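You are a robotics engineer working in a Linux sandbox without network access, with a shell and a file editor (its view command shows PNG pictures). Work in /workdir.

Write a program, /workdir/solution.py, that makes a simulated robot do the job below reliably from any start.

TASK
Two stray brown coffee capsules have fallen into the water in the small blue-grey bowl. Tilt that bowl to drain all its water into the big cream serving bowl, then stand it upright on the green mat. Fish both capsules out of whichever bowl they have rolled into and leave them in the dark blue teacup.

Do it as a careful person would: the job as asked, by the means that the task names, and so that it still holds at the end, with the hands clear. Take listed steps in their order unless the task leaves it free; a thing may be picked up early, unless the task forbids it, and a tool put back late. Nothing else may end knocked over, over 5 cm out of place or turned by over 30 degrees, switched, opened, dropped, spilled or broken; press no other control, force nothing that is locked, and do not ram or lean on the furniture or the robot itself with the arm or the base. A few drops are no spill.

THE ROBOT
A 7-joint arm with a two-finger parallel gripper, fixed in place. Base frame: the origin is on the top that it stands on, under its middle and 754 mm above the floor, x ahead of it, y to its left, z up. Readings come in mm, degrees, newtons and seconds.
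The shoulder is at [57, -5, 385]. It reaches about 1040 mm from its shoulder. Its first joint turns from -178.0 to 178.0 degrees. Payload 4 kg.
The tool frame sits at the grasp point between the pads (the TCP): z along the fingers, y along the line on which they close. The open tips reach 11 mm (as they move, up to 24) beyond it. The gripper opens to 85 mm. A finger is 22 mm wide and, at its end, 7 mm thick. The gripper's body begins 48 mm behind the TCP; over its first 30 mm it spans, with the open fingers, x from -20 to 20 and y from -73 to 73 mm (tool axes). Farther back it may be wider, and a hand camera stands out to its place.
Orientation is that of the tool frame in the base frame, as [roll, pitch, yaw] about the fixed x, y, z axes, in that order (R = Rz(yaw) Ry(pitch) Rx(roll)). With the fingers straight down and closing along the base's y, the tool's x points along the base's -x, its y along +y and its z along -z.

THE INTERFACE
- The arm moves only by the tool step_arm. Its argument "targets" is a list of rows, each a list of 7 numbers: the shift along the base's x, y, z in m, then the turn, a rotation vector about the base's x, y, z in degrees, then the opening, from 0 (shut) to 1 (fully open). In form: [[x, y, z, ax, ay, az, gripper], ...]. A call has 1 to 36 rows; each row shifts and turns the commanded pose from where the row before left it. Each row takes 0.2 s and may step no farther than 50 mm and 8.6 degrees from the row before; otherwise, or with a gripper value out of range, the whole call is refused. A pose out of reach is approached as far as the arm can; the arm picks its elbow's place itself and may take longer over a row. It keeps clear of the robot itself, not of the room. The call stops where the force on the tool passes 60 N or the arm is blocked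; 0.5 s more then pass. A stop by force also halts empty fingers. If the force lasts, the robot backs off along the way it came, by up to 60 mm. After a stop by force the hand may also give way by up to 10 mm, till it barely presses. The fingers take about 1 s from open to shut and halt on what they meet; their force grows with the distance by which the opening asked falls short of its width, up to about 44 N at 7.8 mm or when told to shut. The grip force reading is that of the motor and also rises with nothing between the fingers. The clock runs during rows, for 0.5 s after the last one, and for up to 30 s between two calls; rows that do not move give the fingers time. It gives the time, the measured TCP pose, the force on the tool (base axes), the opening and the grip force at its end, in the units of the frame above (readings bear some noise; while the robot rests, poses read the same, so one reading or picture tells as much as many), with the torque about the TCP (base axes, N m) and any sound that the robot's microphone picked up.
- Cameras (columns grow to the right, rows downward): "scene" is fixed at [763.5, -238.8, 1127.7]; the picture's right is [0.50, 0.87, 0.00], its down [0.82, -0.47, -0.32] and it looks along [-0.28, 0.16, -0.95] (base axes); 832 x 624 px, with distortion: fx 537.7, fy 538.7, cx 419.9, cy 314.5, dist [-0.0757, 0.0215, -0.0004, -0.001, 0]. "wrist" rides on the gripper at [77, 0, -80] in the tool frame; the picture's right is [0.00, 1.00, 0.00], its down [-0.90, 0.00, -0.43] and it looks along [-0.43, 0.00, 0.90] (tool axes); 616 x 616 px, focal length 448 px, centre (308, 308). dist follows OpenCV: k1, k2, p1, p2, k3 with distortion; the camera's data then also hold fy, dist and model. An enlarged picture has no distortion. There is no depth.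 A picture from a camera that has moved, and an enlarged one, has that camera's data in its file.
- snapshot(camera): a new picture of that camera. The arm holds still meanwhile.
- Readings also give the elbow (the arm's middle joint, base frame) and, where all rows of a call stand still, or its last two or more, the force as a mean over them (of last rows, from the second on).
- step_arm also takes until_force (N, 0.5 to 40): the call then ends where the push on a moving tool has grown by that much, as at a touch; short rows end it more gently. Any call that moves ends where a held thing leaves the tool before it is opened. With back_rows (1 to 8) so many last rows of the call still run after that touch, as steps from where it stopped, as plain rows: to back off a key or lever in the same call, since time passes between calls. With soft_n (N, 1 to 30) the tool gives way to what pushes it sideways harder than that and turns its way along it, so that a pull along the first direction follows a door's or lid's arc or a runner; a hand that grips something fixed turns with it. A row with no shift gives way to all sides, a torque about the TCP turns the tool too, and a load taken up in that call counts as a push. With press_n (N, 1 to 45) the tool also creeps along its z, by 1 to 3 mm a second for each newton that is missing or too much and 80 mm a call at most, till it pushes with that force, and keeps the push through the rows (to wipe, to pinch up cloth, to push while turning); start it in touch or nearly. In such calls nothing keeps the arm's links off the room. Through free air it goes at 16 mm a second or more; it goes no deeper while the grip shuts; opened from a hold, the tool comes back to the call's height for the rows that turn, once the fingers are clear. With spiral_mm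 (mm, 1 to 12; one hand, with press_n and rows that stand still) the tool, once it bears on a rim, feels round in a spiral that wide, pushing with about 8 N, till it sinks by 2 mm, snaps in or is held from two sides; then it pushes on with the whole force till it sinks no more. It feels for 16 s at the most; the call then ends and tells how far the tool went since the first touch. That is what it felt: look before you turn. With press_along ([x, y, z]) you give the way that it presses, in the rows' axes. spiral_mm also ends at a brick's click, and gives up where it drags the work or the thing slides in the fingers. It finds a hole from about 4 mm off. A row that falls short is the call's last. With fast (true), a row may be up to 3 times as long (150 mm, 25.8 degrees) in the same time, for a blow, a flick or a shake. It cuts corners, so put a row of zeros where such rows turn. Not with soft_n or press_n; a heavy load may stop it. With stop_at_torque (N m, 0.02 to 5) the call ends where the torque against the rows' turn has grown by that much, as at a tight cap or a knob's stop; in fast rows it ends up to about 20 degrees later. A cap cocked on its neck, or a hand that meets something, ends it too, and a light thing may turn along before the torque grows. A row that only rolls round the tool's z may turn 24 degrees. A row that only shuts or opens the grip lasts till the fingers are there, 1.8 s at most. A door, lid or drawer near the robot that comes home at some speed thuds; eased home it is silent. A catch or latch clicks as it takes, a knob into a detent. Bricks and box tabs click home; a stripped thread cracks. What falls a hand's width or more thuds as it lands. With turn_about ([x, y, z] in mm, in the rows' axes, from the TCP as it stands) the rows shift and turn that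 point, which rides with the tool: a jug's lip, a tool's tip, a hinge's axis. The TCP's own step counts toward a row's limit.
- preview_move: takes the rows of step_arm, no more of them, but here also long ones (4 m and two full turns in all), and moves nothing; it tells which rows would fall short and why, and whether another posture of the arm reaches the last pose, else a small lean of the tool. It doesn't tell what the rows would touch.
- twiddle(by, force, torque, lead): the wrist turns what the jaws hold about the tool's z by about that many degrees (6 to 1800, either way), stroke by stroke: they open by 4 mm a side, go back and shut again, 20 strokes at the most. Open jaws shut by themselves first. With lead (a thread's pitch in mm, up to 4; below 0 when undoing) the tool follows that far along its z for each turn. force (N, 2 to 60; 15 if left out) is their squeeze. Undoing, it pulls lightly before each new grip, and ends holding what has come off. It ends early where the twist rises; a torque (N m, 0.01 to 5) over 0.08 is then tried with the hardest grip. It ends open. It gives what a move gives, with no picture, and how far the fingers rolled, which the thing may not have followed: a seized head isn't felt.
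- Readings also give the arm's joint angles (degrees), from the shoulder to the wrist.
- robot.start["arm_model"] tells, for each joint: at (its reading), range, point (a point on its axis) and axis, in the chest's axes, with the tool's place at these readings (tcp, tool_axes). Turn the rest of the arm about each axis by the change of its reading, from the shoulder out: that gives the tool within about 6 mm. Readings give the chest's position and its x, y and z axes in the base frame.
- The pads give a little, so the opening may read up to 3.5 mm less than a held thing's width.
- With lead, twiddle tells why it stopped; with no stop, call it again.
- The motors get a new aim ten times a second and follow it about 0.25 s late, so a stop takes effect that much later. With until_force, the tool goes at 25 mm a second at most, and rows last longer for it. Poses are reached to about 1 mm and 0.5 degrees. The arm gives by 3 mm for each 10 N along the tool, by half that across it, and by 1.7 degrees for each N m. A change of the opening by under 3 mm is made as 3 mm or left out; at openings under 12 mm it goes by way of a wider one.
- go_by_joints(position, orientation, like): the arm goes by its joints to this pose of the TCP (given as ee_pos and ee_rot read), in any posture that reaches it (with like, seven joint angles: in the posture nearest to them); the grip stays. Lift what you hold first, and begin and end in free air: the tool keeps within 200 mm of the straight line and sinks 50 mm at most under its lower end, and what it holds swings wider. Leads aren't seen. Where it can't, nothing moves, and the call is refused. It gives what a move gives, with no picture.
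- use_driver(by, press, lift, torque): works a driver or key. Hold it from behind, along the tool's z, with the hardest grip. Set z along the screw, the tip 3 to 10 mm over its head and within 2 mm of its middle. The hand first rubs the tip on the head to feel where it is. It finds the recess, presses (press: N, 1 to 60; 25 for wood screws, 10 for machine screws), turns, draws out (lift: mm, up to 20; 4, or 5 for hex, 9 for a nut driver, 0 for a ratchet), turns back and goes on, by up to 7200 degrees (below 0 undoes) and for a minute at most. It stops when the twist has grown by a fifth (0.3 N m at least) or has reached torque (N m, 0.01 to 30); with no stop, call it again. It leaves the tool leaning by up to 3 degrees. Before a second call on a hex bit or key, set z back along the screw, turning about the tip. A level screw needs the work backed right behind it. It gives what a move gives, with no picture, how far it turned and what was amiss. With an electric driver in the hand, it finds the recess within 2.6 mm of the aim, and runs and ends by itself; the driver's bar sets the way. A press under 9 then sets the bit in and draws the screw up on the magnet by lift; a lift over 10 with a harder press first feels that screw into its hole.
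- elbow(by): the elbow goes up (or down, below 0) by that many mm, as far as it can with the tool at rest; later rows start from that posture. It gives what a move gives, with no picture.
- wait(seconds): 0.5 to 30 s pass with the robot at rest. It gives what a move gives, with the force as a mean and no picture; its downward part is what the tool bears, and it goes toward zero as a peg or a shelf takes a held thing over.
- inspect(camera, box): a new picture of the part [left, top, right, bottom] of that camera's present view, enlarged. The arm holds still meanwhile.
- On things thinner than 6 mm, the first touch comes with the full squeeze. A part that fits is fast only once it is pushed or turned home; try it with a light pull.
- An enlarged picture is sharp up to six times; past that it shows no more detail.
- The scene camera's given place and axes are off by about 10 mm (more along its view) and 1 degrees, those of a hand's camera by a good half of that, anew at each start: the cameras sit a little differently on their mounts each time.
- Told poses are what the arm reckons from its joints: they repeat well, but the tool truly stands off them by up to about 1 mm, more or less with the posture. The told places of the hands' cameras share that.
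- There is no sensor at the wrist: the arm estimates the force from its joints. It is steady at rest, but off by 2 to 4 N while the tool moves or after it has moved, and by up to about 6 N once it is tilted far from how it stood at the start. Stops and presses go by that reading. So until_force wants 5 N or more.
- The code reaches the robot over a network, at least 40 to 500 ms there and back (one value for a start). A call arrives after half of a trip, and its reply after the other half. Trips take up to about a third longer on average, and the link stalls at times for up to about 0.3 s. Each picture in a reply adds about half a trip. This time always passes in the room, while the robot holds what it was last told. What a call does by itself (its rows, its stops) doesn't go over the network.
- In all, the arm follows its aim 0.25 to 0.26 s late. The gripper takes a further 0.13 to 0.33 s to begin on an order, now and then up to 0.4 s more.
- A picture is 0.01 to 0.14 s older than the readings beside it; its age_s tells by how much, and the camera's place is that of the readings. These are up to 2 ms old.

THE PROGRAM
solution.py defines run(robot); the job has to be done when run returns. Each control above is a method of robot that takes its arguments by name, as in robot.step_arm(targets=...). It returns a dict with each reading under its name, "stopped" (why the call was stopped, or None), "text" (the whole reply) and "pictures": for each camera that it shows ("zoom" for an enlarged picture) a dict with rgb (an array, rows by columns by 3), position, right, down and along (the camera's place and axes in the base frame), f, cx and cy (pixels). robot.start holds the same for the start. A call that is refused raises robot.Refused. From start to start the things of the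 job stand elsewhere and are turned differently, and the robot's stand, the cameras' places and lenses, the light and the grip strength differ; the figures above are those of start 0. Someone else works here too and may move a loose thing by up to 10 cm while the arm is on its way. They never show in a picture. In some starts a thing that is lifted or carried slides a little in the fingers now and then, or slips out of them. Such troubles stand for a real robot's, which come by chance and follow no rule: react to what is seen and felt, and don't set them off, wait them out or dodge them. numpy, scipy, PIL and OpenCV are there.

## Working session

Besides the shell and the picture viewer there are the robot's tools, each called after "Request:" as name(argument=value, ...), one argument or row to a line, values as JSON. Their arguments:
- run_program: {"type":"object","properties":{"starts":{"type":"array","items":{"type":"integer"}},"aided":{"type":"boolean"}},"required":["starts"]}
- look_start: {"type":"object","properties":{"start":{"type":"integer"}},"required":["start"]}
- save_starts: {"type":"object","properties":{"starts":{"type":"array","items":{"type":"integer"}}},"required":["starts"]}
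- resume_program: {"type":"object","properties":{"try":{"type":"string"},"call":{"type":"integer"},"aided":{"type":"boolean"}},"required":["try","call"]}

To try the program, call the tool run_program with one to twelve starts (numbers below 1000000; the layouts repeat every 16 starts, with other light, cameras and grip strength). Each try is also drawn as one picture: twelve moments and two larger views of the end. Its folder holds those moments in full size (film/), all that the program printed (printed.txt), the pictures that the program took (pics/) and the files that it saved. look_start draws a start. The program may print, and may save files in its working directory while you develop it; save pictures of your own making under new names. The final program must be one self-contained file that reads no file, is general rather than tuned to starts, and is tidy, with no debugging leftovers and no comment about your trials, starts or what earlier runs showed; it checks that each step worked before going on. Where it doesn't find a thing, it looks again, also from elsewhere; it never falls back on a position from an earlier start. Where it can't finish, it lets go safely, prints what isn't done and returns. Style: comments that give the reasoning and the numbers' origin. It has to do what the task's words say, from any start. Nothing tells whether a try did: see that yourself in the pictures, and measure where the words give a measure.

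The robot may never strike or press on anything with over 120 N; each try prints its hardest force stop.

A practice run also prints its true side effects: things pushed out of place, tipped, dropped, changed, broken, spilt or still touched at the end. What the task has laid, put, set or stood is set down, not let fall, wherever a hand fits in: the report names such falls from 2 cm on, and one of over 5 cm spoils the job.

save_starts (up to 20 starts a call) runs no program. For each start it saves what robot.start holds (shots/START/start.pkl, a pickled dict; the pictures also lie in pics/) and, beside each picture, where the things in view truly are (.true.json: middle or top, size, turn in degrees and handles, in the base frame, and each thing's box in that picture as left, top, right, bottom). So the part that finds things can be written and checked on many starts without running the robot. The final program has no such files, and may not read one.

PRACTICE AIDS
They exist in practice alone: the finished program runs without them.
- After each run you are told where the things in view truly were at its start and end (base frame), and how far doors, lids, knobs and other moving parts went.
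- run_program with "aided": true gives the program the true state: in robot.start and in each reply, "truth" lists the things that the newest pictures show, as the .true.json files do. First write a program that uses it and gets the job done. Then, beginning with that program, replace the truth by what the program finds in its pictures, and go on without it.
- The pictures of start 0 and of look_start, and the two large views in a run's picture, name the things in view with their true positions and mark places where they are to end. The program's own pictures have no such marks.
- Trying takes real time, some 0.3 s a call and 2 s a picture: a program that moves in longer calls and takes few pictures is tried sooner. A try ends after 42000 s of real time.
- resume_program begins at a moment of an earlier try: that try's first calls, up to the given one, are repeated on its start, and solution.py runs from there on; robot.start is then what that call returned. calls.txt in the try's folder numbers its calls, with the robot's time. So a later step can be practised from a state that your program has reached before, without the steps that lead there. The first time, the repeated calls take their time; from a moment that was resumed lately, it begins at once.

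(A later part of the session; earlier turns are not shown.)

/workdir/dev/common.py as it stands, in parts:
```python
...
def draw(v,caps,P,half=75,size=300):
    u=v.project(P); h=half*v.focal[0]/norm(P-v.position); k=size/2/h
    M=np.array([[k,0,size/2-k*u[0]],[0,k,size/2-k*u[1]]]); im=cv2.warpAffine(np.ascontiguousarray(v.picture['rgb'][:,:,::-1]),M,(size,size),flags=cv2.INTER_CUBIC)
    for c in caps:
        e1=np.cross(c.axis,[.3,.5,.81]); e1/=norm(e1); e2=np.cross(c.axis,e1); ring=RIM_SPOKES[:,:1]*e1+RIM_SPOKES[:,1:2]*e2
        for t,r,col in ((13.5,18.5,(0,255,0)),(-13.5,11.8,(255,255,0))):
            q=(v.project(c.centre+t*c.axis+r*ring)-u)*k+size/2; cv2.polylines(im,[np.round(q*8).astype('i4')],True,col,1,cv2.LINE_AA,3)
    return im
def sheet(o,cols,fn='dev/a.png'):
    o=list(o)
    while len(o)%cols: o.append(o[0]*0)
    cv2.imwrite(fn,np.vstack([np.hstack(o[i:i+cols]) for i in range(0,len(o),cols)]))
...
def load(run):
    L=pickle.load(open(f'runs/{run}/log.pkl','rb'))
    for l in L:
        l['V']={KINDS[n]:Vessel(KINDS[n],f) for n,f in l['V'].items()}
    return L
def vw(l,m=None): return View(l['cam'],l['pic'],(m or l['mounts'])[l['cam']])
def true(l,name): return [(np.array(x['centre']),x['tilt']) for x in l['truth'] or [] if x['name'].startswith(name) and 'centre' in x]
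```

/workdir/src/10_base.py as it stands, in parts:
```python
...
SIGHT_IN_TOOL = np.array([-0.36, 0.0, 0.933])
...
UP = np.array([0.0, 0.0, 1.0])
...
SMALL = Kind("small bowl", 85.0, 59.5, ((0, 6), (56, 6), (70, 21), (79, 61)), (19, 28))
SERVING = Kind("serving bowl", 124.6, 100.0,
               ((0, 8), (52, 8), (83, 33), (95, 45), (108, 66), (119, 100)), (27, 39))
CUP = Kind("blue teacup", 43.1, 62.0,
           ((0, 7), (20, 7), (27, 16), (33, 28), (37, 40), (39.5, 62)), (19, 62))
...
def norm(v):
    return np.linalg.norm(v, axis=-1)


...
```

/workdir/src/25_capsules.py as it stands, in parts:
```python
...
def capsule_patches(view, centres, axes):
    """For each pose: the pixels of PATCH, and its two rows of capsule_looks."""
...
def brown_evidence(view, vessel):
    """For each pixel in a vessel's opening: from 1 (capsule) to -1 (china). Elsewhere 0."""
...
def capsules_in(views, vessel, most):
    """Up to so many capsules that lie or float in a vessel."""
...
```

```bash
cd /workdir && cat src/40_arm.py src/50_job.py
```

```text
# ---------------------------------------------------------------- the arm
# Paces, as mm and degrees for each row of 0.2 s.
BRISK = (40, 7)             # an empty hand, just under the limits of a row
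STEADY = (25, 5)            # with something dry in the hand
GENTLE = (12, 3)            # with water, which stands 20 under the rim, and close to things
POURING = (10, 1.3)
CREEPING = (2.5, 1)         # leaving or meeting a support
TOUCH = 6.0                 # N; the force reading is off by up to 4 on the move
TRAVEL_HEIGHT = 185.0       # of the TCP over the table: the tips clear the wine glasses


class Arm:
    """The robot's controls in terms of poses, with a watch on what the hand holds."""

    def __init__(self, robot):
        self.robot = robot
        self.reading = robot.start
        self.tcp, self.rot = self.measured_pose()       # as commanded
        self.opening = OPEN_WIDTH
        self.mounts = {"wrist": np.zeros(6), "scene": np.zeros(6)}
        self.trail = []     # the poses since the held thing was taken; empty if there is none

    def measured_pose(self):
        return np.array(self.reading["ee_pos"], float), turn("xyz", self.reading["ee_rot"])

    @property
    def width(self):
        return self.reading["grip_width"]

    @property
    def gripping(self):
        # Shut on nothing, the motor pushes as well, but the pads meet.
        return self.reading["finger_force"] > 8 and self.width > 2

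    def look(self, camera):
        picture = self.robot.snapshot(camera=camera)["pictures"][camera]
        return View(camera, picture, self.mounts[camera])

    def step(self, motion, count, **options):
        """Runs so many equal rows, and tells why they were stopped, if they were."""
        row = [float(x) for x in (*motion, self.opening / OPEN_WIDTH)]
        for done in range(0, count, 36):
            self.reading = self.robot.step_arm(targets=[row] * min(count - done, 36), **options)
            if self.reading["stopped"]:
                self.tcp, self.rot = self.measured_pose()
                break
        return self.reading["stopped"]

    def grip(self, opening):
        self.opening = opening
        self.step(np.zeros(6), 1)

    def hold_on(self):
        self.trail = [(self.tcp, self.rot)]

    def let_go(self, opening):
        self.trail = []
        self.grip(opening)

    def check_grip(self):
        if self.trail and not self.gripping:
            self.step(np.zeros(6), 2)       # one reading may catch the fingers settling
            if not self.gripping:
                self.trail = []
                raise Mishap("it slipped out of the fingers")

    def move(self, tcp, rot, pace=BRISK, to_touch=False):
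        """Goes straight to a pose. With to_touch it ends at a touch, and tells if it did."""
        shift = tcp - self.tcp
        twist = Rotation.from_matrix(rot @ self.rot.T).as_rotvec(degrees=True)
        if norm(shift) < 0.5 and norm(twist) < 0.3:
            return False
        count = int(np.ceil(max(norm(shift) / pace[0], norm(twist) / pace[1])))
        self.tcp, self.rot = tcp, rot
        stopped = self.step(np.r_[shift / 1000, twist] / count, count,
                            **({"until_force": TOUCH} if to_touch else {}))
        self.check_grip()
        if stopped and not to_touch:
            raise Mishap(f"the arm was {stopped}")
        # Loaded and far out, the arm lags by up to 10. More is a pose not reached.
        reached, turned = self.measured_pose()
        if norm(reached - self.tcp) > 15 or Rotation.from_matrix(turned @ self.rot.T).magnitude() > 0.07:
            self.tcp, self.rot = reached, turned
            raise Mishap("the arm fell short of a pose")
        if self.trail:
            self.trail.append((self.tcp, self.rot))
        return bool(stopped)

    def draw_back(self, distance):
        self.move(*within_reach(self.tcp - distance * self.rot[:, 2], self.rot), STEADY)

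    def travel(self, tcp, rot, pace=BRISK, height=TRAVEL_HEIGHT):
        """Goes to a pose by way of a height that clears the tableware."""
        height += TABLE_GUESS
        if norm(tcp - self.tcp) > 20 or angle_between(self.rot[:, 0], rot[:, 0]) > 20:
            start, end = (np.array([*p[:2], max(p[2], height)]) for p in (self.tcp, tcp))
            self.move(*within_reach(start, self.rot), pace)
            # The short way round may run the last joint into its stop: turn through mid-range.
            if angle_between(self.rot[:, 0], rot[:, 0]) > 120:
                middle = (start + end) / 2
                self.move(*within_reach(middle, hand_at(middle, 0, 0)), pace)
            self.move(*within_reach(end, rot), pace)
        self.move(tcp, rot, pace)

    def look_at(self, target, distance, lean=0, roll=0):
        """A picture from the hand, leaning as asked or as nearly so as the arm reaches."""
        self.travel(*within_reach(target, hand_at(target, lean, roll),
                                  CAMERA_IN_TOOL + distance * SIGHT_IN_TOOL))
        self.robot.wait(seconds=0.5)        # the picture is older than the pose beside it
        return self.look("wrist")

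    def park(self):
        """High and to the right, out of the scene camera's way, with all joints mid-range."""
        place = SHOULDER + 475 * flat(-44)
        if self.tcp[2] < place[2] - 50:
            self.travel(place, hand_at(place, 0, 0))
        self.reading = self.robot.go_by_joints(
            position=place.tolist(), like=[-44, 20, 0, 85, 0, 75, 0],
            orientation=Rotation.from_matrix(hand_at(place, 0, 0)).as_euler("xyz", True).tolist())
        self.tcp, self.rot = self.measured_pose()


# ---------------------------------------------------------------- the job
class Job:
    def __init__(self, robot):
        self.arm = Arm(robot)
        self.table = TABLE_GUESS
        self.vessels = {}       # by kind, as last seen
        self.mat = None         # the middle of its top
        self.scene = None       # the last scene picture with the arm parked
        self.tidy_scene = None  # such a picture from before any capsule was carried
        self.bare_spot = None   # where the small bowl stood: nothing else stands there
        self.hold = None        # how the small bowl sits in the hand
        self.drained = False
        self.in_cup = []        # the capsules last seen there
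        self.tried = []         # lines along which the fingers missed the present capsule

    @property
    def bowl_on_mat(self):
        # Within 35 of the middle, its foot is on the mat with 15 to spare.
        return self.drained and norm(self.vessels[SMALL].foot - self.mat) < 35

    def undone(self):
        steps = {"draining the small bowl": self.drained,
                 "standing it on the mat": self.bowl_on_mat,
                 "putting both capsules into the teacup": len(self.in_cup) == 2}
        return [step for step, done in steps.items() if not done]

    def work(self):
        self.survey()
        # With no mishap this takes three rounds: the bowl and each capsule.
        for _ in range(16):
            try:
                if self.bowl_on_mat:
                    self.move_capsule()
                else:
                    self.move_bowl()
            except Mishap as mishap:
                print(f"While {self.undone()[0]}: {mishap}.")
                self.free_hand()
                if isinstance(mishap, Lost):
                    self.look_over()
            if not self.undone():
                self.look_over()        # clears the hand, and shows whether the bowl has stayed
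                if not self.undone():
                    return
        raise Unfinished("too many attempts failed")

    def free_hand(self):
        """Puts what is held back where it was taken, the way it came, and goes up."""
        arm = self.arm
        if arm.trail:
            (tcp, rot), *later = arm.trail
            # It may have slid down in the fingers, so feel for the last 40.
            way = [(tcp + 40 * UP, rot)] + [pose for pose in later if pose[0][2] > tcp[2] + 40]
            for pose in reversed(way):
                with suppress(Mishap):      # the pose before a missed one is an easier one
                    arm.move(*pose, GENTLE)
            arm.move(tcp, rot, CREEPING, to_touch=True)
        arm.let_go(np.clip(arm.width + 6, WALL_OPENING, OPEN_WIDTH))
        arm.draw_back(np.clip(self.table + TRAVEL_HEIGHT - arm.tcp[2], 0, 100))

    # ------------------------------------------------------------ looking
    def overviews(self):
        """The table from the scene camera, and then from the hand at several places."""
        self.arm.park()
        self.scene = self.arm.look("scene")
        yield self.scene
        for reach, way in ((400, -15), (700, -15), (700, 10), (450, 20), (350, 45)):
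            yield self.arm.look_at(SHOULDER * [1, 1, 0] + reach * flat(way), 520)

    def look_over(self):
        """Finds the mat and the three vessels anew."""
        mat, found = None, {}
        for view in self.overviews():
            mat = find_mat(view, self.table) if mat is None else mat
            for kind in (SMALL, SERVING, CUP):
                found[kind] = found.get(kind) or find_vessel(view, kind, self.table)
            if mat is not None and all(found.values()):
                self.mat = mat
                self.vessels = {kind: sighting.vessel for kind, sighting in found.items()}
                return list(found.values())
        missing = [kind.name for kind in found if not found[kind]] + ["mat"] * (mat is None)
        raise Unfinished("not found standing on the table: " + ", ".join(missing))

    def survey(self):
        """Calibrates the cameras on the three rims, seen from near and far and from all sides."""
        for _ in range(3):
            sightings = self.look_over()
            small, serving, cup = (self.vessels[kind].rim for kind in (SMALL, SERVING, CUP))
            between = (serving + cup) / 2
            for pose in ((small, 320, 0, 70), (small, 260, 10, 0), (small, 320, 0, -70),
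                         (between, 460, 25, -50), (serving, 360, 45, 0), (cup, 280, 40, 0),
                         (between, 460, 25, 50), ((small + serving + cup) / 3, 520, 25, 0)):
                view = self.arm.look_at(*pose)
                # Before calibration the scene camera's places are off by up to 45.
                for kind, vessel in self.vessels.items():
                    sightings += rims_in(view, kind, self.table, vessel.around(70), 0.6)[:1]
            while len(sightings) >= 12:
                mounts, table, misfits = calibrate(sightings)
                if max(misfits) < 1.2:
                    self.arm.mounts, self.table = mounts, table
                    self.look_over()
                    self.tidy_scene, self.bare_spot = self.scene, self.vessels[SMALL].foot
                    return
                # Rims are round to under 1. One that fits worse was mistaken, or moved meanwhile.
                del sightings[np.argmax(misfits)]
        raise Unfinished("the pictures of the rims do not agree")

    def sight(self, view, kind, least_share=0.42):
        """Updates a vessel's place if this picture shows it near where it was last seen."""
        old = self.vessels[kind]
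        floor = self.mat[2] if norm(old.foot - self.mat) < MAT_SIZE[1] / 2 else self.table
        # Someone may have moved it by up to 100.
        found = rims_in(view, kind, floor, old.around(110), least_share)
        if found:
            self.vessels[kind] = found[0].vessel
        return bool(found)

    def still_there(self, view, kind):
        """Whether a vessel stands where it was last seen, to within what a grasp can bear."""
        old = self.vessels[kind]
        if not self.sight(view, kind):
            raise Lost(kind)
        return norm(self.vessels[kind].foot[:2] - old.foot[:2]) < 5

    def look_into(self, kind):
        """Pictures into a vessel from three sides. They also tell its exact place."""
        self.arm.opening = OPEN_WIDTH       # takes the fingers out of the picture
        for _ in range(3):
            rim, views = self.vessels[kind].rim, []
            # Begin on the side where the camera is now.
            side = 1 if self.arm.rot[:, 0] @ flat(heading(rim - SHOULDER) + 90) > 0 else -1
            for roll in (70 * side, 0, -70 * side):
                views.append(self.arm.look_at(rim - 30 * UP, LOOK_DISTANCE, roll=roll))
                # The first picture may correct the place; the others must agree with it.
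                if not self.still_there(views[-1], kind) and len(views) > 1:
                    break
            else:
                return views
        raise Mishap(f"the {kind.name} was not seen at rest")

    # ------------------------------------------------------------ the small bowl
    def move_bowl(self):
        self.take_bowl()
        if not self.drained:
            self.drain()
        self.stand_bowl()

    def take_bowl(self):
        arm, self.hold = self.arm, planned_hold()
        for _ in range(4):
            tcp, rot = bowl_grasp(self.vessels[SMALL], [self.vessels[SERVING], self.vessels[CUP]])
            arm.opening = WALL_OPENING
            # From 70 back the tips are 40 over the rim, and the camera sees most of it.
            arm.travel(tcp - 70 * rot[:, 2], rot)
            if self.still_there(arm.look("wrist"), SMALL):
                break
        else:
            raise Mishap("the small bowl was not seen at rest")
        tcp, rot = self.hold.tool_pose(self.vessels[SMALL].rim, rot @ self.hold.axes)
        if arm.move(tcp, rot, GENTLE, to_touch=True):
            raise Mishap("the fingers met something on their way to the small bowl")
        arm.grip(0)
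        if not arm.gripping or arm.width > 9:       # the wall is 5 or 6 thick
            raise Mishap("the fingers missed the small bowl's wall")
        arm.hold_on()
        arm.move(tcp + 15 * UP, rot, CREEPING)
        self.carry(self.vessels[SMALL].foot + CARRY_HEIGHT * UP, heading(rot @ self.hold.axes[:, 0]))
        self.check_hold()
        if self.hold.middle[2] - planned_hold().middle[2] > 12:
            raise Mishap("the small bowl slid down in the fingers")

    def carry(self, middle, way, pace=GENTLE, to_touch=False):
        """Brings the held bowl level, with its rim's middle there and its lip that way."""
        return self.arm.move(*self.hold.tool_pose(middle, turn("z", way)), pace, to_touch)

    def check_hold(self):
        """Measures the hold anew. The bowl must be level, for the scene camera to see its rim."""
        views = [self.arm.look("scene"), self.arm.look("wrist")]
        self.hold = measure_hold(views, *self.arm.measured_pose())
        return views

    def tilt_bowl(self, tilts, room, pace):
        for tilt in tilts:
            self.arm.move(*pour_pose(self.hold, self.vessels[SERVING], tilt, room), pace)

    def drain(self):
        for _ in range(4):
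            serving = self.vessels[SERVING]
            self.tilt_bowl([0], 32, GENTLE)
            # The hand and its load hide much of the big rim.
            if not any(self.sight(view, SERVING, 0.28) for view in self.check_hold()):
                raise Lost(SERVING)
            if norm(self.vessels[SERVING].foot - serving.foot) > 20:
                continue
            hold = self.hold
            # Water starts to run at 12 to 25 and the wall is level at 77. The last step and
            # the pause let the rest run off. The room left is more than one slide takes up.
            self.tilt_bowl([10, 20, 30, 45, 60, 75, 92], 24, POURING)
            self.arm.robot.wait(seconds=2.5)
            self.tilt_bowl([60, 30, 0], 40, STEADY)
            self.check_hold()
            # If it has not swivelled in the fingers, its wall was tipped past level.
            self.drained = angle_between(hold.axes[:, 2], self.hold.axes[:, 2]) < 10
            if self.drained:
                return
        raise Mishap("the small bowl did not follow the hand")

    def stand_bowl(self):
        arm = self.arm
        # The hand ends on the mat's right front, away from the tall glasses behind it.
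        way = heading(self.mat - SHOULDER) + 50
        # By way of the bare spot the bowl passes over the least tableware.
        self.carry(self.bare_spot + CARRY_HEIGHT * UP, way + 70, STEADY)
        self.carry(self.mat + CARRY_HEIGHT * UP, way, STEADY)
        self.check_hold()
        self.carry(self.mat + (SMALL.height + 22) * UP, way, GENTLE)
        if not self.carry(self.mat + (SMALL.height - 20) * UP, way, CREEPING, to_touch=True):
            raise Mishap("the mat was not felt under the bowl")
        arm.let_go(WALL_OPENING)
        arm.draw_back(100)
        self.look_over()
        self.tidy_scene = self.scene

    # ------------------------------------------------------------ the capsules
    def move_capsule(self):
        count = len(self.in_cup)
        held = self.fish_capsule() or self.pick_up_stray()
        if held:
            self.put_in_cup(held)
        self.in_cup = capsules_in(self.look_into(CUP), self.vessels[CUP], count + 1)
        if len(self.in_cup) <= count:
            if not held:
                raise Unfinished("a capsule was not found")
            raise Mishap("the capsule was not seen in the teacup")

    def fish_capsule(self):
        """Lifts a capsule out of a bowl and returns it in the tool frame, or None."""
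        arm = self.arm
        for kind in sorted((SMALL, SERVING), key=lambda k: norm(self.vessels[k].foot - arm.tcp)):
            views = self.look_into(kind)
            bowl = self.vessels[kind]
            # On restless water they drift between the pictures; then the last one must do.
            capsules = capsules_in(views, bowl, 2) or capsules_in(views[-1:], bowl, 2)
            for capsule in sorted(capsules, key=lambda c: norm(c.centre - bowl.foot)):
                grasp = plan_grasp(capsule, grasp_postures(capsule, self.tried), [bowl],
                                   set(capsules) - {capsule})
                if grasp:
                    return self.take_capsule(*self.follow_capsule(capsule, grasp, bowl))
            if capsules:
                raise Mishap("the hand had no room at the capsules")
        return None

    def follow_capsule(self, capsule, grasp, bowl):
        """Comes up to a capsule, and plans the grasp anew as long as it is seen to drift."""
        arm = self.arm
        # From 100 back the tips are over the rims, and from 50 back still over the capsules.
        for back, go in ((100, arm.travel), (50, arm.move)):
            tcp, rot, arm.opening = grasp
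            go(*within_reach(tcp - back * rot[:, 2], rot))
            seen = capsules_in([arm.look("wrist")], bowl, 2)
            nearest = min(seen, key=lambda c: norm(c.centre - capsule.centre), default=None)
            if nearest and norm((nearest.centre - capsule.centre)[:2]) < 7:
                break       # one picture tells a place to about 5
            capsule = nearest
            grasp = capsule and plan_grasp(capsule, [(0, rot)], [bowl], set(seen) - {capsule})
            if not grasp:
                raise Mishap("the capsule was not where it had been seen")
        return capsule, grasp

    def pick_up_stray(self):
        """Lifts a capsule that has fallen on the table and returns it as held, or None."""
        self.look_over()
        for place in new_patches(self.tidy_scene, self.scene, self.table):
            vessels = self.vessels.values()
            if all(norm((place - v.foot)[:2]) > v.kind.radius for v in vessels):
                capsule = Capsule(place, -UP)       # however it lies, the fingers square it up
                grasp = plan_grasp(capsule, grasp_postures(capsule, self.tried), vessels, [])
                if grasp:
                    tcp, rot, self.arm.opening = grasp
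                    self.arm.travel(*within_reach(tcp - 100 * rot[:, 2], rot))
                    return self.take_capsule(capsule, grasp)
        return None

    def take_capsule(self, capsule, grasp):
        arm = self.arm
        tcp, rot, arm.opening = grasp
        arm.move(tcp, rot, GENTLE, to_touch=True)
        # Shutting in steps, from under the flange's width on, keeps the squeeze near the
        # least that the jaws can do: the capsule is thin aluminium.
        for opening in (34, 30, 26, 22):
            arm.grip(opening)
            if arm.gripping:
                break
        else:
            self.tried.append(rot[:, 1])
            raise Mishap("the fingers missed the capsule")
        arm.hold_on()
        held = Capsule((capsule.centre - arm.tcp) @ rot * [1, 0, 1], capsule.axis @ rot)
        arm.draw_back(90)
        self.tried = []
        return held

    def put_in_cup(self, held):
        arm = self.arm
        for _ in range(3):
            cup = self.vessels[CUP]
            opening = arm.width + 5     # the pads give by up to 3.5
            tcp, rot = plan_release(held, opening, cup, [self.vessels[SERVING]], self.in_cup)
            arm.travel(*within_reach(np.array([*tcp[:2], cup.rim[2] + 110]), rot), STEADY)
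            if self.still_there(arm.look("wrist"), CUP):
                break
        else:
            raise Mishap("the teacup was not seen at rest")
        arm.move(tcp + self.vessels[CUP].foot - cup.foot, rot, GENTLE, to_touch=True)
        # Stopped with its middle well over the rim, it might roll off outside.
        if (arm.tcp + rot @ held.centre)[2] > cup.rim[2] + 14:
            raise Mishap("the capsule did not go into the teacup")
        arm.let_go(opening)
        arm.move(*within_reach(arm.tcp + 70 * UP, rot), GENTLE)


def run(robot):
    job = Job(robot)
    try:
        job.work()
    except (Unfinished, robot.Refused) as trouble:
        print(f"Stopped, as {trouble}. Not done: {'; '.join(job.undone()) or 'the last check'}.")
        try:
            job.free_hand()
        except (Unfinished, robot.Refused) as hindrance:
            print(f"The hand could not be freed, as {hindrance}.")
```

```bash
cd /workdir && cat dev/common.py dev/t8.py dev/hook.py dev/pics.py dev/lg.sh dev/mk.sh dev/ed.py; ls runs
```

```text
import glob,pickle,json,time,sys,warnings
exec(''.join(open(f).read() for f in sorted(glob.glob('/workdir/src/*.py'))))
np.set_printoptions(precision=1,suppress=True,linewidth=200)
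Z6=np.zeros(6)
def load5(s):
    L={l['name']:l for l in pickle.load(open(f'runs/005_start{s}/log.pkl','rb'))}
    import os
    fn=f'dev/cal5_{s}.pkl'
    if not os.path.exists(fn):
        sv=View('scene',L['scene0']['pic'],Z6); S=[find_vessel(sv,k,-5) for k in (SMALL,SERVING,CUP)]; O=list(S)
        for i in range(8):
            v=View('wrist',L[f'v{i}']['pic'],Z6)
            O+=[f for g in S if (f:=find_vessel(v,g.vessel.kind,-5,(g.vessel.foot[:2]-70,g.vessel.foot[:2]+70),.6))]
        m,t,V,w=calibrate(O); print('cal',m,t,[v.foot for v in V.values()],w)
        pickle.dump((m,t,[V[k].foot for k in (SMALL,SERVING,CUP)]),open(fn,'wb'))
    m,t,F=pickle.load(open(fn,'rb'))
    return L,m,t,{k:Vessel(k,f) for k,f in zip((SMALL,SERVING,CUP),F)}
def draw(v,caps,P,half=75,size=300):
    u=v.project(P); h=half*v.focal[0]/norm(P-v.position); k=size/2/h
    M=np.array([[k,0,size/2-k*u[0]],[0,k,size/2-k*u[1]]]); im=cv2.warpAffine(np.ascontiguousarray(v.picture['rgb'][:,:,::-1]),M,(size,size),flags=cv2.INTER_CUBIC)
    for c in caps:
        e1=np.cross(c.axis,[.3,.5,.81]); e1/=norm(e1); e2=np.cross(c.axis,e1); ring=RIM_SPOKES[:,:1]*e1+RIM_SPOKES[:,1:2]*e2
        for t,r,col in ((13.5,18.5,(0,255,0)),(-13.5,11.8,(255,255,0))):
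            q=(v.project(c.centre+t*c.axis+r*ring)-u)*k+size/2; cv2.polylines(im,[np.round(q*8).astype('i4')],True,col,1,cv2.LINE_AA,3)
    return im
def sheet(o,cols,fn='dev/a.png'):
    o=list(o)
    while len(o)%cols: o.append(o[0]*0)
    cv2.imwrite(fn,np.vstack([np.hstack(o[i:i+cols]) for i in range(0,len(o),cols)]))
KINDS={k.name:k for k in (SMALL,SERVING,CUP)}
def load(run):
    L=pickle.load(open(f'runs/{run}/log.pkl','rb'))
    for l in L:
        l['V']={KINDS[n]:Vessel(KINDS[n],f) for n,f in l['V'].items()}
    return L
def vw(l,m=None): return View(l['cam'],l['pic'],(m or l['mounts'])[l['cam']])
def true(l,name): return [(np.array(x['centre']),x['tilt']) for x in l['truth'] or [] if x['name'].startswith(name) and 'centre' in x]
# single-view fits at hovers, and stray patches
exec(open('dev/common.py').read())
E=[]
for run in [r.split('/')[1] for p in sys.argv[1:] for r in sorted(glob.glob(f'runs/{p}*/log.pkl'))]:
    L=load(run)
    for i,l in enumerate(L):
        if l['name'].startswith(('hover<take','follow')) or (run=='013_start2' and l['name'].startswith('look_into')):
            v=vw(l); ves=min((l['V'][SMALL],l['V'][SERVING]),key=lambda x:norm(x.foot-l['p']))
            t0=time.process_time(); C=capsules_in([v],ves,2); dt=time.process_time()-t0
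            tr=[t for t in true(l,'coffee') if norm(t[0][:2]-ves.foot[:2])<ves.kind.radius]
            e=[min((c.centre-t[0] for t in tr),key=norm,default=c.centre) for c in C]; E+=[[norm(x[:2]),abs(x[2]),dt] for x in e]
            if len(C)!=len(tr) or any(norm(x[:2])>5 for x in e): print(run,i,len(tr),e)
print(len(E),np.percentile(E,[50,90,100],axis=0).T)


# ---- dev hook
import pickle, time, traceback, sys
np.set_printoptions(precision=1, suppress=True, linewidth=200)
class Spy:
    def __init__(s, r): s.r=r; s.start=r.start; s.Refused=r.Refused; s.log=[]; s.last=r.start; s.lines=[]; s.cpu=time.process_time()
    def __getattr__(s, n):
        def f(**k):
            dt=time.process_time()-s.cpu
            out=getattr(s.r,n)(**k)
            fr=sys._getframe(1); who=[]; job=None
            while fr:
                o=fr.f_locals.get('self')
                if isinstance(o,Job): who.append(fr.f_code.co_name); job=o
                fr=fr.f_back
            who='<'.join(who[:2])
            if 'ee_pos' in out: s.last=out
            if out.get('pictures'):
                s.log.append(dict(name=who,cam=k['camera'],pic=dict(list(out['pictures'].values())[0]),p=np.array(s.last['ee_pos']),R=turn('xyz',s.last['ee_rot']),truth=out.get('truth'),w=s.last['grip_width'],
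                    mounts=dict(job.arm.mounts),table=job.table,V={k.name:v.foot for k,v in job.vessels.items()},mat=job.mat,call=len(s.lines)+1))
                s.lines.append(f"{len(s.lines)+1} {who} cpu{dt:.1f} PIC#{len(s.log)-1} {k['camera']} "+' '.join(f"{x['name'][:7]}{x['centre']}/{x['tilt']}" for x in out.get('truth') or [] if x['name'][:7] in ('washing','serving','coffee ','teacup')).replace('.0','').replace(', ',','))
            else:
                t=k.get('targets')
                s.lines.append(f"{len(s.lines)+1} {who} cpu{dt:.1f} {n[:4]} {len(t) if t else ''} t{out['time_s']:.0f} {np.array(out['ee_pos'])} {np.round(out['ee_rot']).astype(int)} F{np.array(out['contact_force'])} ask{t[0][6]*85 if t else -1:.0f} w{out['grip_width']} f{out['finger_force']} q{np.round(out['joint angles']).astype(int)} {out['stopped'] or ''} {out.get('sound') or ''}")
            s.cpu=time.process_time()
            return out
        return f
_run=run
def run(robot):
    s=Spy(robot)
    try: _run(s)
    except Exception: print(traceback.format_exc()[-600:])
    pickle.dump(s.log,open('log.pkl','wb')); open('log.txt','w').write('\n'.join(s.lines)+'\n')
import sys,pickle,cv2,numpy as np
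L=pickle.load(open(f'runs/{sys.argv[1]}/log.pkl','rb')); ids=[int(a) for a in sys.argv[2:]]
o=[]
for i in ids:
    im=np.ascontiguousarray(L[i]['pic']['rgb'][:,:,::-1])
    if im.shape[1]>700: im=im[:,208:832]
    im=cv2.resize(im,(400,400),interpolation=cv2.INTER_AREA); cv2.putText(im,str(i),(5,20),0,.6,(0,255,255),2); o.append(im)
c=min(3,len(o))
while len(o)%c: o.append(o[0]*0)
cv2.imwrite('dev/a.png',np.vstack([np.hstack(o[i:i+c]) for i in range(0,len(o),c)]))
sed -n "$2,$3p" runs/$1/log.txt | grep -v ' wait ' | sed -E 's/<[a-z_]+//; s/serving\[[^ ]* ?//; s/teacup\[[^ ]* ?//g; s/cpu0\.[0-9] //; s/ +/ /g; s/\[ /[/g; s/; the commanded.*//' | cut -c1-170
cd /workdir; cat src/*.py $@ > solution.py; python3 -c "import solution"
def sub(f,a,b,c=1):
    f='/workdir/src/'+f; s=open(f).read(); assert s.count(a)>=1,(f,a); assert c==0 or s.count(a)==c,(f,a,s.count(a)); open(f,'w').write(s.replace(a,b))
def between(f,a,b,new):
    f='/workdir/src/'+f; s=open(f).read(); i=s.index(a); j=s.index(b,i) if b else len(s); open(f,'w').write(s[:i]+new+s[j:])
002_start1
003_start1
004_start1
005_start0
005_start2
005_start3
005_start4
005_start8
005_start9
006_start8
007_start8
008_start3
009_start0
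009_start3
010_start0
010_start3
011_start0
012_start0
012_start2
012_start5
012_start6
013_start10
013_start2
013_start5
013_start7
```

```bash
cd /workdir && cat > dev/t9.py <<'E'
exec(open('dev/common.py').read())
L=load('012_start0'); o=[]
for i,l in enumerate(L):
    if l['name'].startswith('hover<take') and i>100:
        v=vw(l); ves=l['V'][SERVING]; C=capsules_in([v],ves,2)
        tr=true(l,'coffee'); print(i,l['name'],[(c.centre,c.axis) for c in C],tr)
        o.append(draw(v,C,np.mean([t[0] for t in tr],axis=0)))
sheet(o[:8],4)
E
python3 dev/t9.py
```

```text
116 hover<take_capsule [(array([ 907.2, -114.5,   23.9]), array([-0.8, -0.4, -0.4])), (array([898.2, -92.3,  26.6]), array([-0.5,  0.8,  0.4]))] [(array([ 910., -126.,   29.]), 63), (array([898., -93.,  29.]), 65)]
121 hover<take_capsule [(array([ 905. , -115.3,   23.8]), array([-0.8, -0.5, -0.4])), (array([898.1, -92.2,  26.6]), array([-0.5,  0.8,  0.4]))] [(array([ 910., -126.,   29.]), 63), (array([898., -93.,  29.]), 65)]
126 hover<take_capsule [(array([ 905.1, -115.7,   26.6]), array([0.7, 0.5, 0.5])), (array([898.6, -92. ,  26.4]), array([-0.5,  0.8,  0.4]))] [(array([ 910., -126.,   29.]), 63), (array([898., -93.,  29.]), 65)]
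131 hover<take_capsule [(array([ 900.6, -112.9,   34.5]), array([-0.3,  0.9, -0.3]))] [(array([ 910., -126.,   29.]), 63), (array([898., -93.,  29.]), 65)]
136 hover<take_capsule [(array([ 905. , -117.8,   28.4]), array([ 0.5, -0.8, -0. ])), (array([899.2, -92.6,  25.1]), array([-0.8, -0.4, -0.4]))] [(array([ 910., -126.,   29.]), 63), (array([898., -93.,  29.]), 65)]
```

View /workdir/dev/a.png

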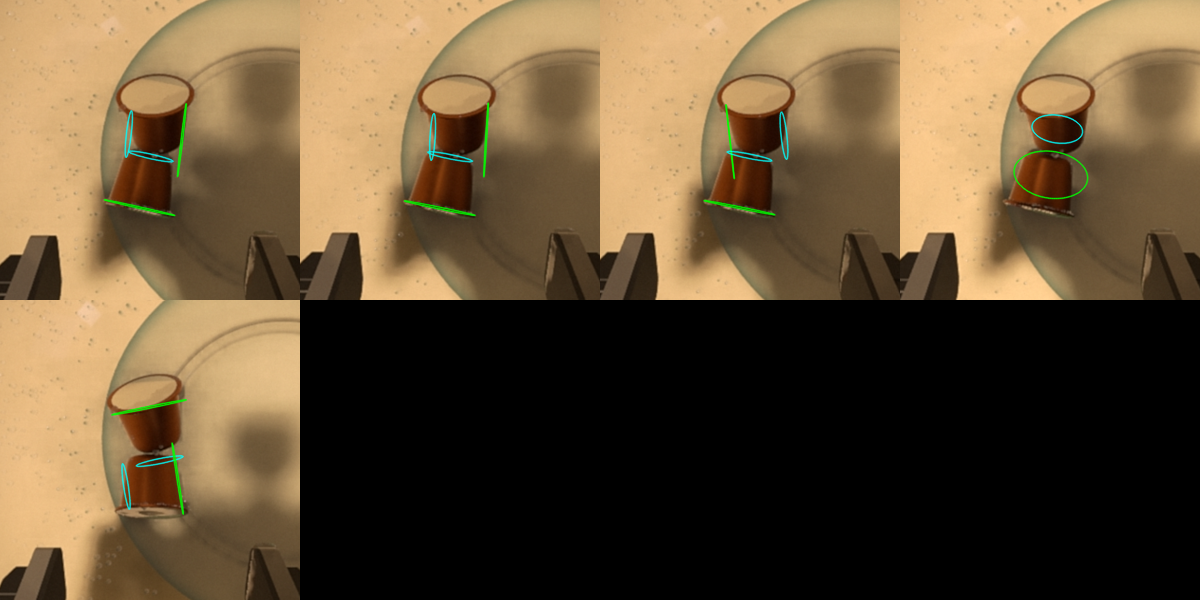

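```bash
cd /workdir && cat > dev/t10.py <<'E'
exec(open('dev/common.py').read())
def share(view,ves,c):
    pixels,_,brown=capsule_patches(view,c.centre[None],c.axis[None])
    return np.sum(brown*cv2.remap(brown_evidence(view,ves),pixels,None,cv2.INTER_LINEAR))/brown.sum()
o=[]
for run in ['010_start0','010_start3','011_start0','012_start0','012_start5','012_start6','013_start10','013_start5','013_start7','013_start2']:
    try: L=load(run)
    except Exception as e: print(run,e); continue
    for i,l in enumerate(L):
        if l['name'].startswith('hover<take') and all(x['name'].startswith('look_into') for x in L[i-3:i]) and i<70:
            ves=min((l['V'][SMALL],l['V'][SERVING]),key=lambda x:norm(x.foot-l['p']))
            C=capsules_in([vw(x) for x in L[i-3:i]],ves,2); tr=true(l,'coffee')
            print(run,i,[(round(float(share(vw(l),ves,c)),2),min((c.centre-t[0] for t in tr),key=norm,default=None)) for c in C])
        if l['name'].startswith('look_into'):
            v=vw(l); aim=v.position+270*(l['R']@SIGHT_IN_TOOL)
            ves=min(l['V'].values(),key=lambda x:norm((x.foot-aim)[:2]))
            if ves.kind is CUP: continue
            tr=[t for t in true(l,'coffee') if norm(t[0][:2]-ves.foot[:2])<ves.kind.radius]
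            if len(tr)<2:
                C=capsules_in([v],ves,2)
                if len(C)!=len(tr): print('  count',run,i,ves.kind.name,len(tr),len(C)); o.append(draw(v,C,ves.foot+30*UP,130))
                else: print('  ok',run,i,ves.kind.name,len(tr))
L=load('013_start10'); l=L[40]; ves=min((l['V'][SMALL],l['V'][SERVING]),key=lambda x:norm(x.foot-l['p'])); o.append(draw(vw(l),capsules_in([vw(l)],ves,2),ves.foot+30*UP,160))
sheet(o,4)
E
python3 dev/t10.py
```

```text
  ok 010_start3 24 small bowl 0
  ok 010_start3 25 small bowl 0
  ok 010_start3 26 small bowl 0
  ok 010_start3 39 small bowl 0
  ok 010_start3 40 small bowl 0
  ok 010_start3 41 small bowl 0
  ok 010_start3 42 serving bowl 1
  ok 010_start3 43 serving bowl 1
  ok 010_start3 44 serving bowl 1
  ok 010_start3 55 small bowl 0
  ok 010_start3 56 small bowl 0
  ok 010_start3 57 small bowl 0
  ok 010_start3 58 serving bowl 0
  ok 010_start3 59 serving bowl 0
  ok 010_start3 60 serving bowl 0
011_start0 [Errno 2] No such file or directory: 'runs/011_start0/log.pkl'
  ok 012_start0 110 small bowl 0
  ok 012_start0 111 small bowl 0
  ok 012_start0 112 small bowl 0
  ok 012_start5 36 small bowl 0
  ok 012_start5 37 small bowl 0
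  ok 012_start5 38 small bowl 0
012_start5 42 [(0.9, array([ 1.8, -1. , -3.5])), (0.86, array([ 1.8, -1.1, -1.4]))]
012_start5 47 [(0.91, array([ 1.9, -0.7, -3.5])), (0.83, array([ 1.7, -0.9, -2.9]))]
012_start5 52 [(0.89, array([ 1.9, -0.9, -2.8])), (0.86, array([ 1.3, -0.8, -2.3]))]
012_start5 57 [(0.87, array([ 1.7, -0.9, -3.9])), (0.79, array([ 1.1, -0.8, -4.2]))]
012_start5 62 [(0.87, array([ 1.8, -0.9, -4.1])), (0.79, array([ 1.4, -0.9, -3.9]))]
012_start5 67 [(0.9, array([ 2.1, -1. , -2.5])), (0.84, array([ 1.6, -0.8, -2.4]))]
  ok 012_start6 82 small bowl 0
  ok 012_start6 83 small bowl 0
  ok 012_start6 84 small bowl 0
  ok 013_start10 26 small bowl 0
  ok 013_start10 27 small bowl 0
  ok 013_start10 28 small bowl 0
013_start10 32 [(0.88, array([-1.3,  0.6, -3.1])), (0.86, array([-2. ,  0.5, -0.7]))]
  ok 013_start10 37 serving bowl 1
  ok 013_start10 38 serving bowl 1
  ok 013_start10 39 serving bowl 1
013_start10 40 [(0.71, array([-2. ,  0.7, -1. ]))]
  ok 013_start5 20 small bowl 0
  ok 013_start5 21 small bowl 0
  ok 013_start5 22 small bowl 0
013_start5 26 [(0.84, array([ 0.6,  0. , -3.9])), (0.42, array([ 2.3, -0.3, -0.6]))]
  ok 013_start5 31 serving bowl 1
  ok 013_start5 32 serving bowl 1
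  ok 013_start5 33 serving bowl 1
013_start5 34 [(0.97, array([ 2.2, -0.2, -0.9]))]
  ok 013_start7 20 small bowl 1
  ok 013_start7 21 small bowl 1
  ok 013_start7 22 small bowl 1
013_start7 23 [(0.83, array([-0.3,  0.8, -0. ]))]
  ok 013_start7 28 serving bowl 1
  ok 013_start7 29 serving bowl 1
  ok 013_start7 30 serving bowl 1
013_start7 31 [(0.95, array([ 0. , -1.1, -1.3]))]
  ok 013_start7 37 serving bowl 0
  ok 013_start7 38 serving bowl 0
  ok 013_start7 39 serving bowl 0
  ok 013_start7 40 small bowl 0
  ok 013_start7 41 small bowl 0
  ok 013_start7 42 small bowl 0
  ok 013_start2 20 small bowl 0
  ok 013_start2 21 small bowl 0
  ok 013_start2 22 small bowl 0
013_start2 26 [(-0.47, array([ 2.1, 16.1, -4.2]))]
  ok 013_start2 28 small bowl 0
  ok 013_start2 29 small bowl 0
  ok 013_start2 30 small bowl 0
013_start2 34 [(-0.17, array([  3.5, -10.5,  -0.5])), (-1.0, array([40.3,  8.8,  7.7]))]
  ok 013_start2 36 small bowl 0
  ok 013_start2 37 small bowl 0
  ok 013_start2 38 small bowl 0
```

View /workdir/dev/a.png

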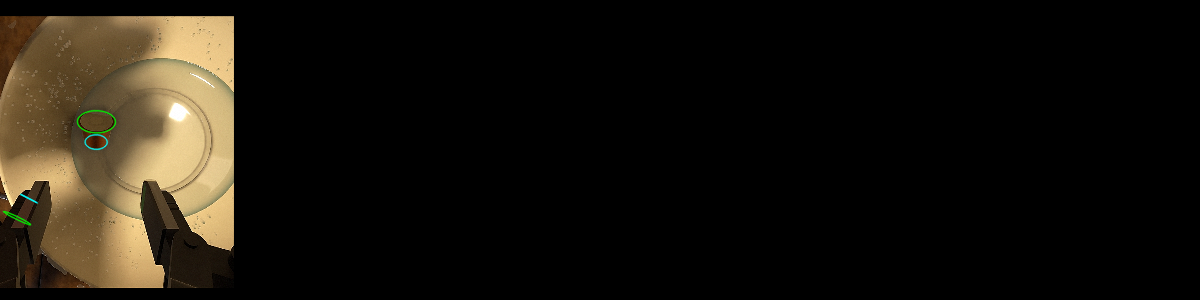

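```bash
cd /workdir && grep -n "PIC\|take_cap" runs/013_start2/log.txt | sed -n 20,60p | sed -E 's/(washing|serving|teacup)\[[^ ]* ?//g' | cut -c1-150; grep -o " t[0-9]* " runs/013_start2/log.txt | tail -1
```

```text
62:62 stand_bowl<move_bowl cpu0.0 PIC#19 wrist coffee [958,-36,23]/54 coffee [878,-59,23]/55 
66:66 look_into<find_capsules cpu0.0 PIC#20 wrist coffee [962,-41,23]/54 coffee [931,-51,23]/56 
69:69 look_into<find_capsules cpu0.0 PIC#21 wrist coffee [966,-51,23]/55 coffee [924,-82,23]/55 
72:72 look_into<find_capsules cpu0.0 PIC#22 wrist coffee [966,-48,23]/54 coffee [914,-94,23]/55 
75:75 look_into<find_capsules cpu0.0 PIC#23 wrist coffee [964,-45,23]/53 coffee [925,-109,23]/55
78:78 look_into<find_capsules cpu0.0 PIC#24 wrist coffee [952,-39,23]/55 coffee [949,-112,23]/54
81:81 look_into<find_capsules cpu0.0 PIC#25 wrist coffee [946,-52,24]/56 coffee [943,-114,23]/55
82:82 hover<take_capsule cpu2.9 step 6 t156 [886.1 -45.1 180.1] [-157  -28  -45] F[ 1.  -0.1  1.1] ask54 w54.2 f0.0 q[-11  64 -19  56  30  28 -54]  
83:83 hover<take_capsule cpu0.0 step 2 t157 [886.  -45.1 117.1] [-157  -28  -45] F[1.7 0.8 0.7] ask54 w54.2 f0.0 q[-10  69 -16  57  31  22 -56]  
84:84 hover<take_capsule cpu0.0 PIC#26 wrist coffee [948,-64,23]/55 coffee [895,-112,23]/56
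90:90 overviews<look_over cpu0.0 PIC#27 scene coffee [926,-76,23]/56 coffee [874,-111,23]/55
93:93 look_into<find_capsules cpu0.0 PIC#28 wrist coffee [943,-49,23]/56 coffee [883,-118,23]/54 
96:96 look_into<find_capsules cpu0.0 PIC#29 wrist coffee [932,-65,23]/55 coffee [871,-109,23]/56 
99:99 look_into<find_capsules cpu0.0 PIC#30 wrist coffee [932,-61,23]/55 coffee [866,-103,23]/54 
102:102 look_into<find_capsules cpu0.0 PIC#31 wrist coffee [921,-46,23]/55 coffee [872,-110,23]/53
105:105 look_into<find_capsules cpu0.0 PIC#32 wrist coffee [928,-41,23]/56 coffee [873,-109,23]/53
108:108 look_into<find_capsules cpu0.0 PIC#33 wrist coffee [937,-33,23]/56 coffee [869,-107,23]/55
109:109 hover<take_capsule cpu13.2 step 14 t214 [ 831.3 -103.7  179.4] [170 -17  24] F[ 2.1 -0.6  0.5] ask54 w54.2 f0.1 q[-19  68 -37  45  42  56  13]
110:110 hover<take_capsule cpu0.0 step 2 t215 [ 831.2 -103.4  135.4] [170 -17  24] F[ 0.9 -0.4  0.3] ask54 w54.2 f0.1 q[-19  71 -36  47  42  51  11]  
111:111 hover<take_capsule cpu0.0 PIC#34 wrist coffee [886,-52,23]/56 coffee [867,-97,23]/54
117:117 overviews<look_over cpu0.0 PIC#35 scene coffee [924,-63,23]/55 coffee [866,-102,23]/54
120:120 look_into<find_capsules cpu0.0 PIC#36 wrist coffee [910,-39,23]/56 coffee [869,-107,23]/55 
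123:123 look_into<find_capsules cpu0.0 PIC#37 wrist coffee [899,-66,23]/56 coffee [873,-109,23]/53 
126:126 look_into<find_capsules cpu0.0 PIC#38 wrist coffee [895,-74,23]/56 coffee [878,-112,23]/53 
129:129 look_into<find_capsules cpu0.0 PIC#39 wrist coffee [877,-65,23]/56 coffee [897,-105,23]/55
132:132 look_into<find_capsules cpu0.0 PIC#40 wrist coffee [879,-41,23]/55 coffee [913,-94,23]/55
135:135 look_into<find_capsules cpu0.0 PIC#41 wrist coffee [882,-51,23]/55 coffee [923,-81,23]/56
138:138 look_into<move_capsule cpu0.0 PIC#42 wrist coffee [921,-41,23]/55 coffee [931,-104,23]/55
141:141 look_into<move_capsule cpu0.0 PIC#43 wrist coffee [935,-57,23]/54 coffee [926,-109,23]/56
144:144 look_into<move_capsule cpu0.0 PIC#44 wrist coffee [937,-59,23]/55 coffee [934,-97,23]/56 
 t269 
```

```bash
cd /workdir && sh dev/lg.sh 013_start10 34 75; ls runs/013_start10 runs/007_start8; cat runs/013_start10/printed.txt; cat runs/007_start8/printed.txt | cut -c1-200 | tail -30
```

```text
34 take_bowl step 6 t64 [462.4 119. 58. ] [167 0 6] F[0. 1. -6.2] ask0 w4.0 f22.3 q[23 50 -4 109 33 29 -49] 
35 carry step 10 t67 [462.2 119.1 173.5] [166 0 6] F[0.6 -0.2 -6.8] ask0 w6.8 f24.5 q[20 37 -9 107 26 45 -41] 
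36 check_hold PIC#11 scene washing[471,43,128]/10 coffee [508,29,132]/56 coffee [440,17,130]/57
37 check_hold PIC#12 wrist washing[471,42,128]/10 coffee [507,28,130]/54 coffee [441,16,132]/55
38 free_hand step 8 t71 [461.6 118.9 82.3] [166 0 6] F[1.4 0.8 -3.9] ask0 w5.3 f23.0 q[22 48 -6 109 34 33 -50] 
39 free_hand step 16 t73 [462.7 119.7 71.9] [166 0 6] F[-0.2 0. -3.8] ask0 w4.0 f21.5 q[22 49 -5 108 34 32 -50] stopped in row 7: the force on the tool changed by as much
40 free_hand step 1 t74 [462.3 119. 71.9] [166 0 6] F[1.5 0.6 0.8] ask34 w34.1 f0.1 q[22 49 -6 108 34 32 -50] 
41 free_hand step 4 t76 [459.3 143.4 169.1] [166 0 6] F[0.8 0.2 0.3] ask34 w34.1 f0.1 q[21 38 -11 105 27 46 -45] 
42 overviews step 1 t76 [458.8 142.8 179.9] [166 0 6] F[-0.6 0.8 0.9] ask34 w34.1 f0.0 q[21 37 -12 104 26 48 -44] 
43 overviews step 13 t80 [400.9 -331.4 385.7] [-179 0 -44] F[-0.3 -1.3 -0.9] ask34 w34.1 f0.1 q[-44 24 2 80 -1 76 2] 
44 overviews go_b t81 [401.5 -329.7 385.4] [180 0 -44] F[-1.3 -0.4 0.3] ask-1 w34.1 f0.1 q[-43 24 2 80 -1 76 1] 
45 overviews PIC#13 scene washing[470,37,28]/0 coffee [511,22,31]/66 coffee [434,19,31]/64
46 take_bowl cpu1.7 step 13 t86 [461.2 130. 179.7] [167 0 5] F[1.4 0.5 -0.4] ask34 w34.1 f0.2 q[19 37 -12 105 26 48 -42] 
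47 take_bowl step 2 t88 [461.3 130.3 110.2] [167 0 5] F[-0.4 0.1 0.4] ask34 w34.1 f0.0 q[22 45 -8 107 30 38 -47] 
48 take_bowl PIC#14 wrist washing[470,37,28]/0 coffee [511,22,31]/66 coffee [434,19,31]/64
49 take_bowl step 6 t92 [463.9 112.7 43. ] [167 0 5] F[-0.6 -0.4 1.3] ask34 w34.1 f0.1 q[23 53 -3 108 33 28 -50] 
50 take_bowl step 1 t94 [463.6 112.6 42.8] [167 0 5] F[-0.9 -1.6 1. ] ask0 w4.0 f21.9 q[23 53 -3 108 33 28 -50] 
51 take_bowl step 6 t96 [463.1 113.5 57.5] [167 0 5] F[-0.6 0.1 -5.7] ask0 w4.0 f22.4 q[22 51 -4 108 32 30 -49] 
52 carry step 10 t97 [463.3 112.5 101.4] [167 0 5] F[0.3 -0.4 0.8] ask0 w0.0 f20.2 q[21 45 -6 109 30 35 -46] stopped in row 4: the held thing left the tool
53 carry step 2 t98 [463.2 112.5 101.8] [167 0 5] F[0.2 0.6 0.8] ask0 w0.0 f19.7 q[21 45 -6 108 30 35 -46] 
54 free_hand step 1 t100 [463.2 112.5 101.7] [167 0 5] F[0.2 0.6 0.7] ask34 w34.1 f0.0 q[21 45 -6 108 30 35 -46] 
55 free_hand step 4 t101 [461.1 131.1 179.9] [167 0 5] F[-0.6 0.3 0.9] ask34 w34.1 f0.1 q[20 36 -10 105 25 47 -42] 
56 overviews step 13 t104 [400.9 -331.3 385.1] [-180 0 -44] F[-0.2 -0.6 -0.3] ask34 w34.1 f0.1 q[-42 24 4 80 -2 76 2] 
57 overviews go_b t105 [402.3 -329.7 385.3] [-180 0 -44] F[-0.3 -0.8 0.3] ask-1 w34.1 f0.0 q[-42 24 4 80 -1 76 2] 
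58 overviews PIC#15 scene washing[475,28,28]/0 coffee [514,8,31]/66 coffee [448,0,31]/63
59 take_bowl cpu1.4 step 13 t111 [467. 120.5 180.3] [166 0 4] F[0.2 0.2 1.3] ask34 w34.1 f0.0 q[20 37 -8 104 24 47 -40] 
60 take_bowl step 2 t112 [467.1 120.6 110.8] [166 0 4] F[-0.4 0.7 0.4] ask34 w34.1 f0.0 q[22 44 -6 106 28 38 -45] 
61 take_bowl PIC#16 wrist washing[475,28,28]/0 coffee [514,8,31]/66 coffee [448,0,31]/63
62 take_bowl step 6 t116 [467.4 103.7 43.1] [166 0 4] F[-0.7 -0.3 0.5] ask34 w34.1 f0.1 q[23 53 -1 108 31 28 -48] 
63 take_bowl step 1 t118 [467.5 103.9 42.9] [166 0 4] F[0.5 1.2 1.5] ask0 w4.0 f22.3 q[23 53 -1 108 31 28 -48] 
64 take_bowl step 6 t120 [467.7 104. 58. ] [167 0 4] F[0.7 0.8 -6.6] ask0 w4.0 f22.6 q[22 51 -2 108 30 29 -47] 
65 carry step 10 t123 [467.4 103.9 173.7] [166 0 4] F[0.8 0.2 -4.6] ask0 w4.0 f22.3 q[16 37 -10 106 27 46 -42] 
66 check_hold PIC#17 scene washing[473,27,157]/1 coffee [512,0,160]/65 coffee [442,-8,159]/64
67 check_hold PIC#18 wrist washing[473,27,157]/1 coffee [511,-1,159]/67 coffee [442,-8,160]/64
68 tilt_bowl step 23 t129 [731.9 144.6 175.7] [166 0 69] F[-0.1 0.1 -7. ] ask0 w4.0 f22.1 q[4 59 -29 61 39 58 32] 
69 check_hold PIC#19 scene washing[805,117,159]/1 coffee [846,117,162]/60 coffee [798,70,162]/63
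70 check_hold PIC#20 wrist washing[804,117,159]/1 coffee [844,118,161]/61 coffee [798,71,161]/63
71 tilt_bowl step 9 t132 [731.7 145.4 162.7] [167 -11 69] F[0.2 -0.1 -5.7] ask0 w4.0 f22.0 q[-4 58 -33 70 37 44 33] 
72 tilt_bowl step 8 t135 [730.4 143.7 162.5] [166 -21 70] F[-1.2 -1.5 -6.4] ask0 w4.0 f22.1 q[-12 58 -38 78 36 32 36] 
73 tilt_bowl step 8 t137 [729.1 140.2 158.9] [166 -31 70] F[-2.2 -0.7 -5.8] ask0 w4.0 f22.9 q[-21 61 -44 84 35 22 40] 
74 tilt_bowl step 12 t140 [725.2 128.7 150.9] [166 -46 70] F[-1.6 -0.5 -4. ] ask0 w4.0 f21.9 q[-35 72 -56 89 37 12 49] 
75 tilt_bowl step 12 t143 [719.9 115.4 164.2] [166 -62 70] F[-2.4 0.1 -3.6] ask0 w4.0 f21.8 q[-47 88 -70 91 40 12 60] 
runs/007_start8:
calls.txt
film
film.png
pics
printed.txt
solution.py
x_deep.png
x_deep1.png

runs/013_start10:
calls.txt
film
film.png
log.pkl
log.txt
pics
printed.txt
solution.py
While draining the small bowl: the small bowl slid down in the fingers.
While draining the small bowl: it slipped out of the fingers.
51.0 [436.4, 110.1, 38.0] [166.4, 0.0, 0.3] 1.3 34.5 0.1 [([437.0, 33.0, 25.0], 4.0, 0)] None
52.5 [438.0, 109.7, 38.1] [166.4, 0.0, 0.6] 0.3 3.9 24.1 [([434.0, 32.0, 25.0], 1.0, 0)] None
54.9 [436.8, 109.8, 53.3] [166.9, 0.1, 0.2] -7.3 3.9 24.1 [([432.0, 32.0, 38.0], 0.0, 1)] None
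56.2 [436.7, 109.8, 81.5] [166.9, 0.1, 0.2] -8.0 3.9 24.6 [([432.0, 32.0, 67.0], 0.0, 1)] None
57.3 [436.6, 109.4, 109.1] [166.9, 0.1, 0.2] -7.4 3.9 23.8 [([432.0, 32.0, 94.0], 0.0, 1)] None
58.6 [436.5, 109.6, 137.3] [166.9, 0.1, 0.2] -7.5 3.9 23.5 [([432.0, 32.0, 122.0], 0.0, 1)] None
STOP t 59.8 [436.6, 109.3, 165.3] [166.7, -0.2, 0.1] F [-0.3, -0.8, 0.8] T [0.3, -0.05, 0.24] w 0.0 19.0 q [19.5, 35.8, -8.6, 110.9, 25.6, 42.5, -47.0] stopped in row 3: the held thing left the tool; 
59.8 [436.6, 109.3, 165.3] [166.7, -0.2, 0.1] 0.8 0.0 19.0 [([434.0, 90.0, 25.0], -4.0, 0)] stopped in row 3: the held thing left the tool; the commanded pose is now the measured one
```

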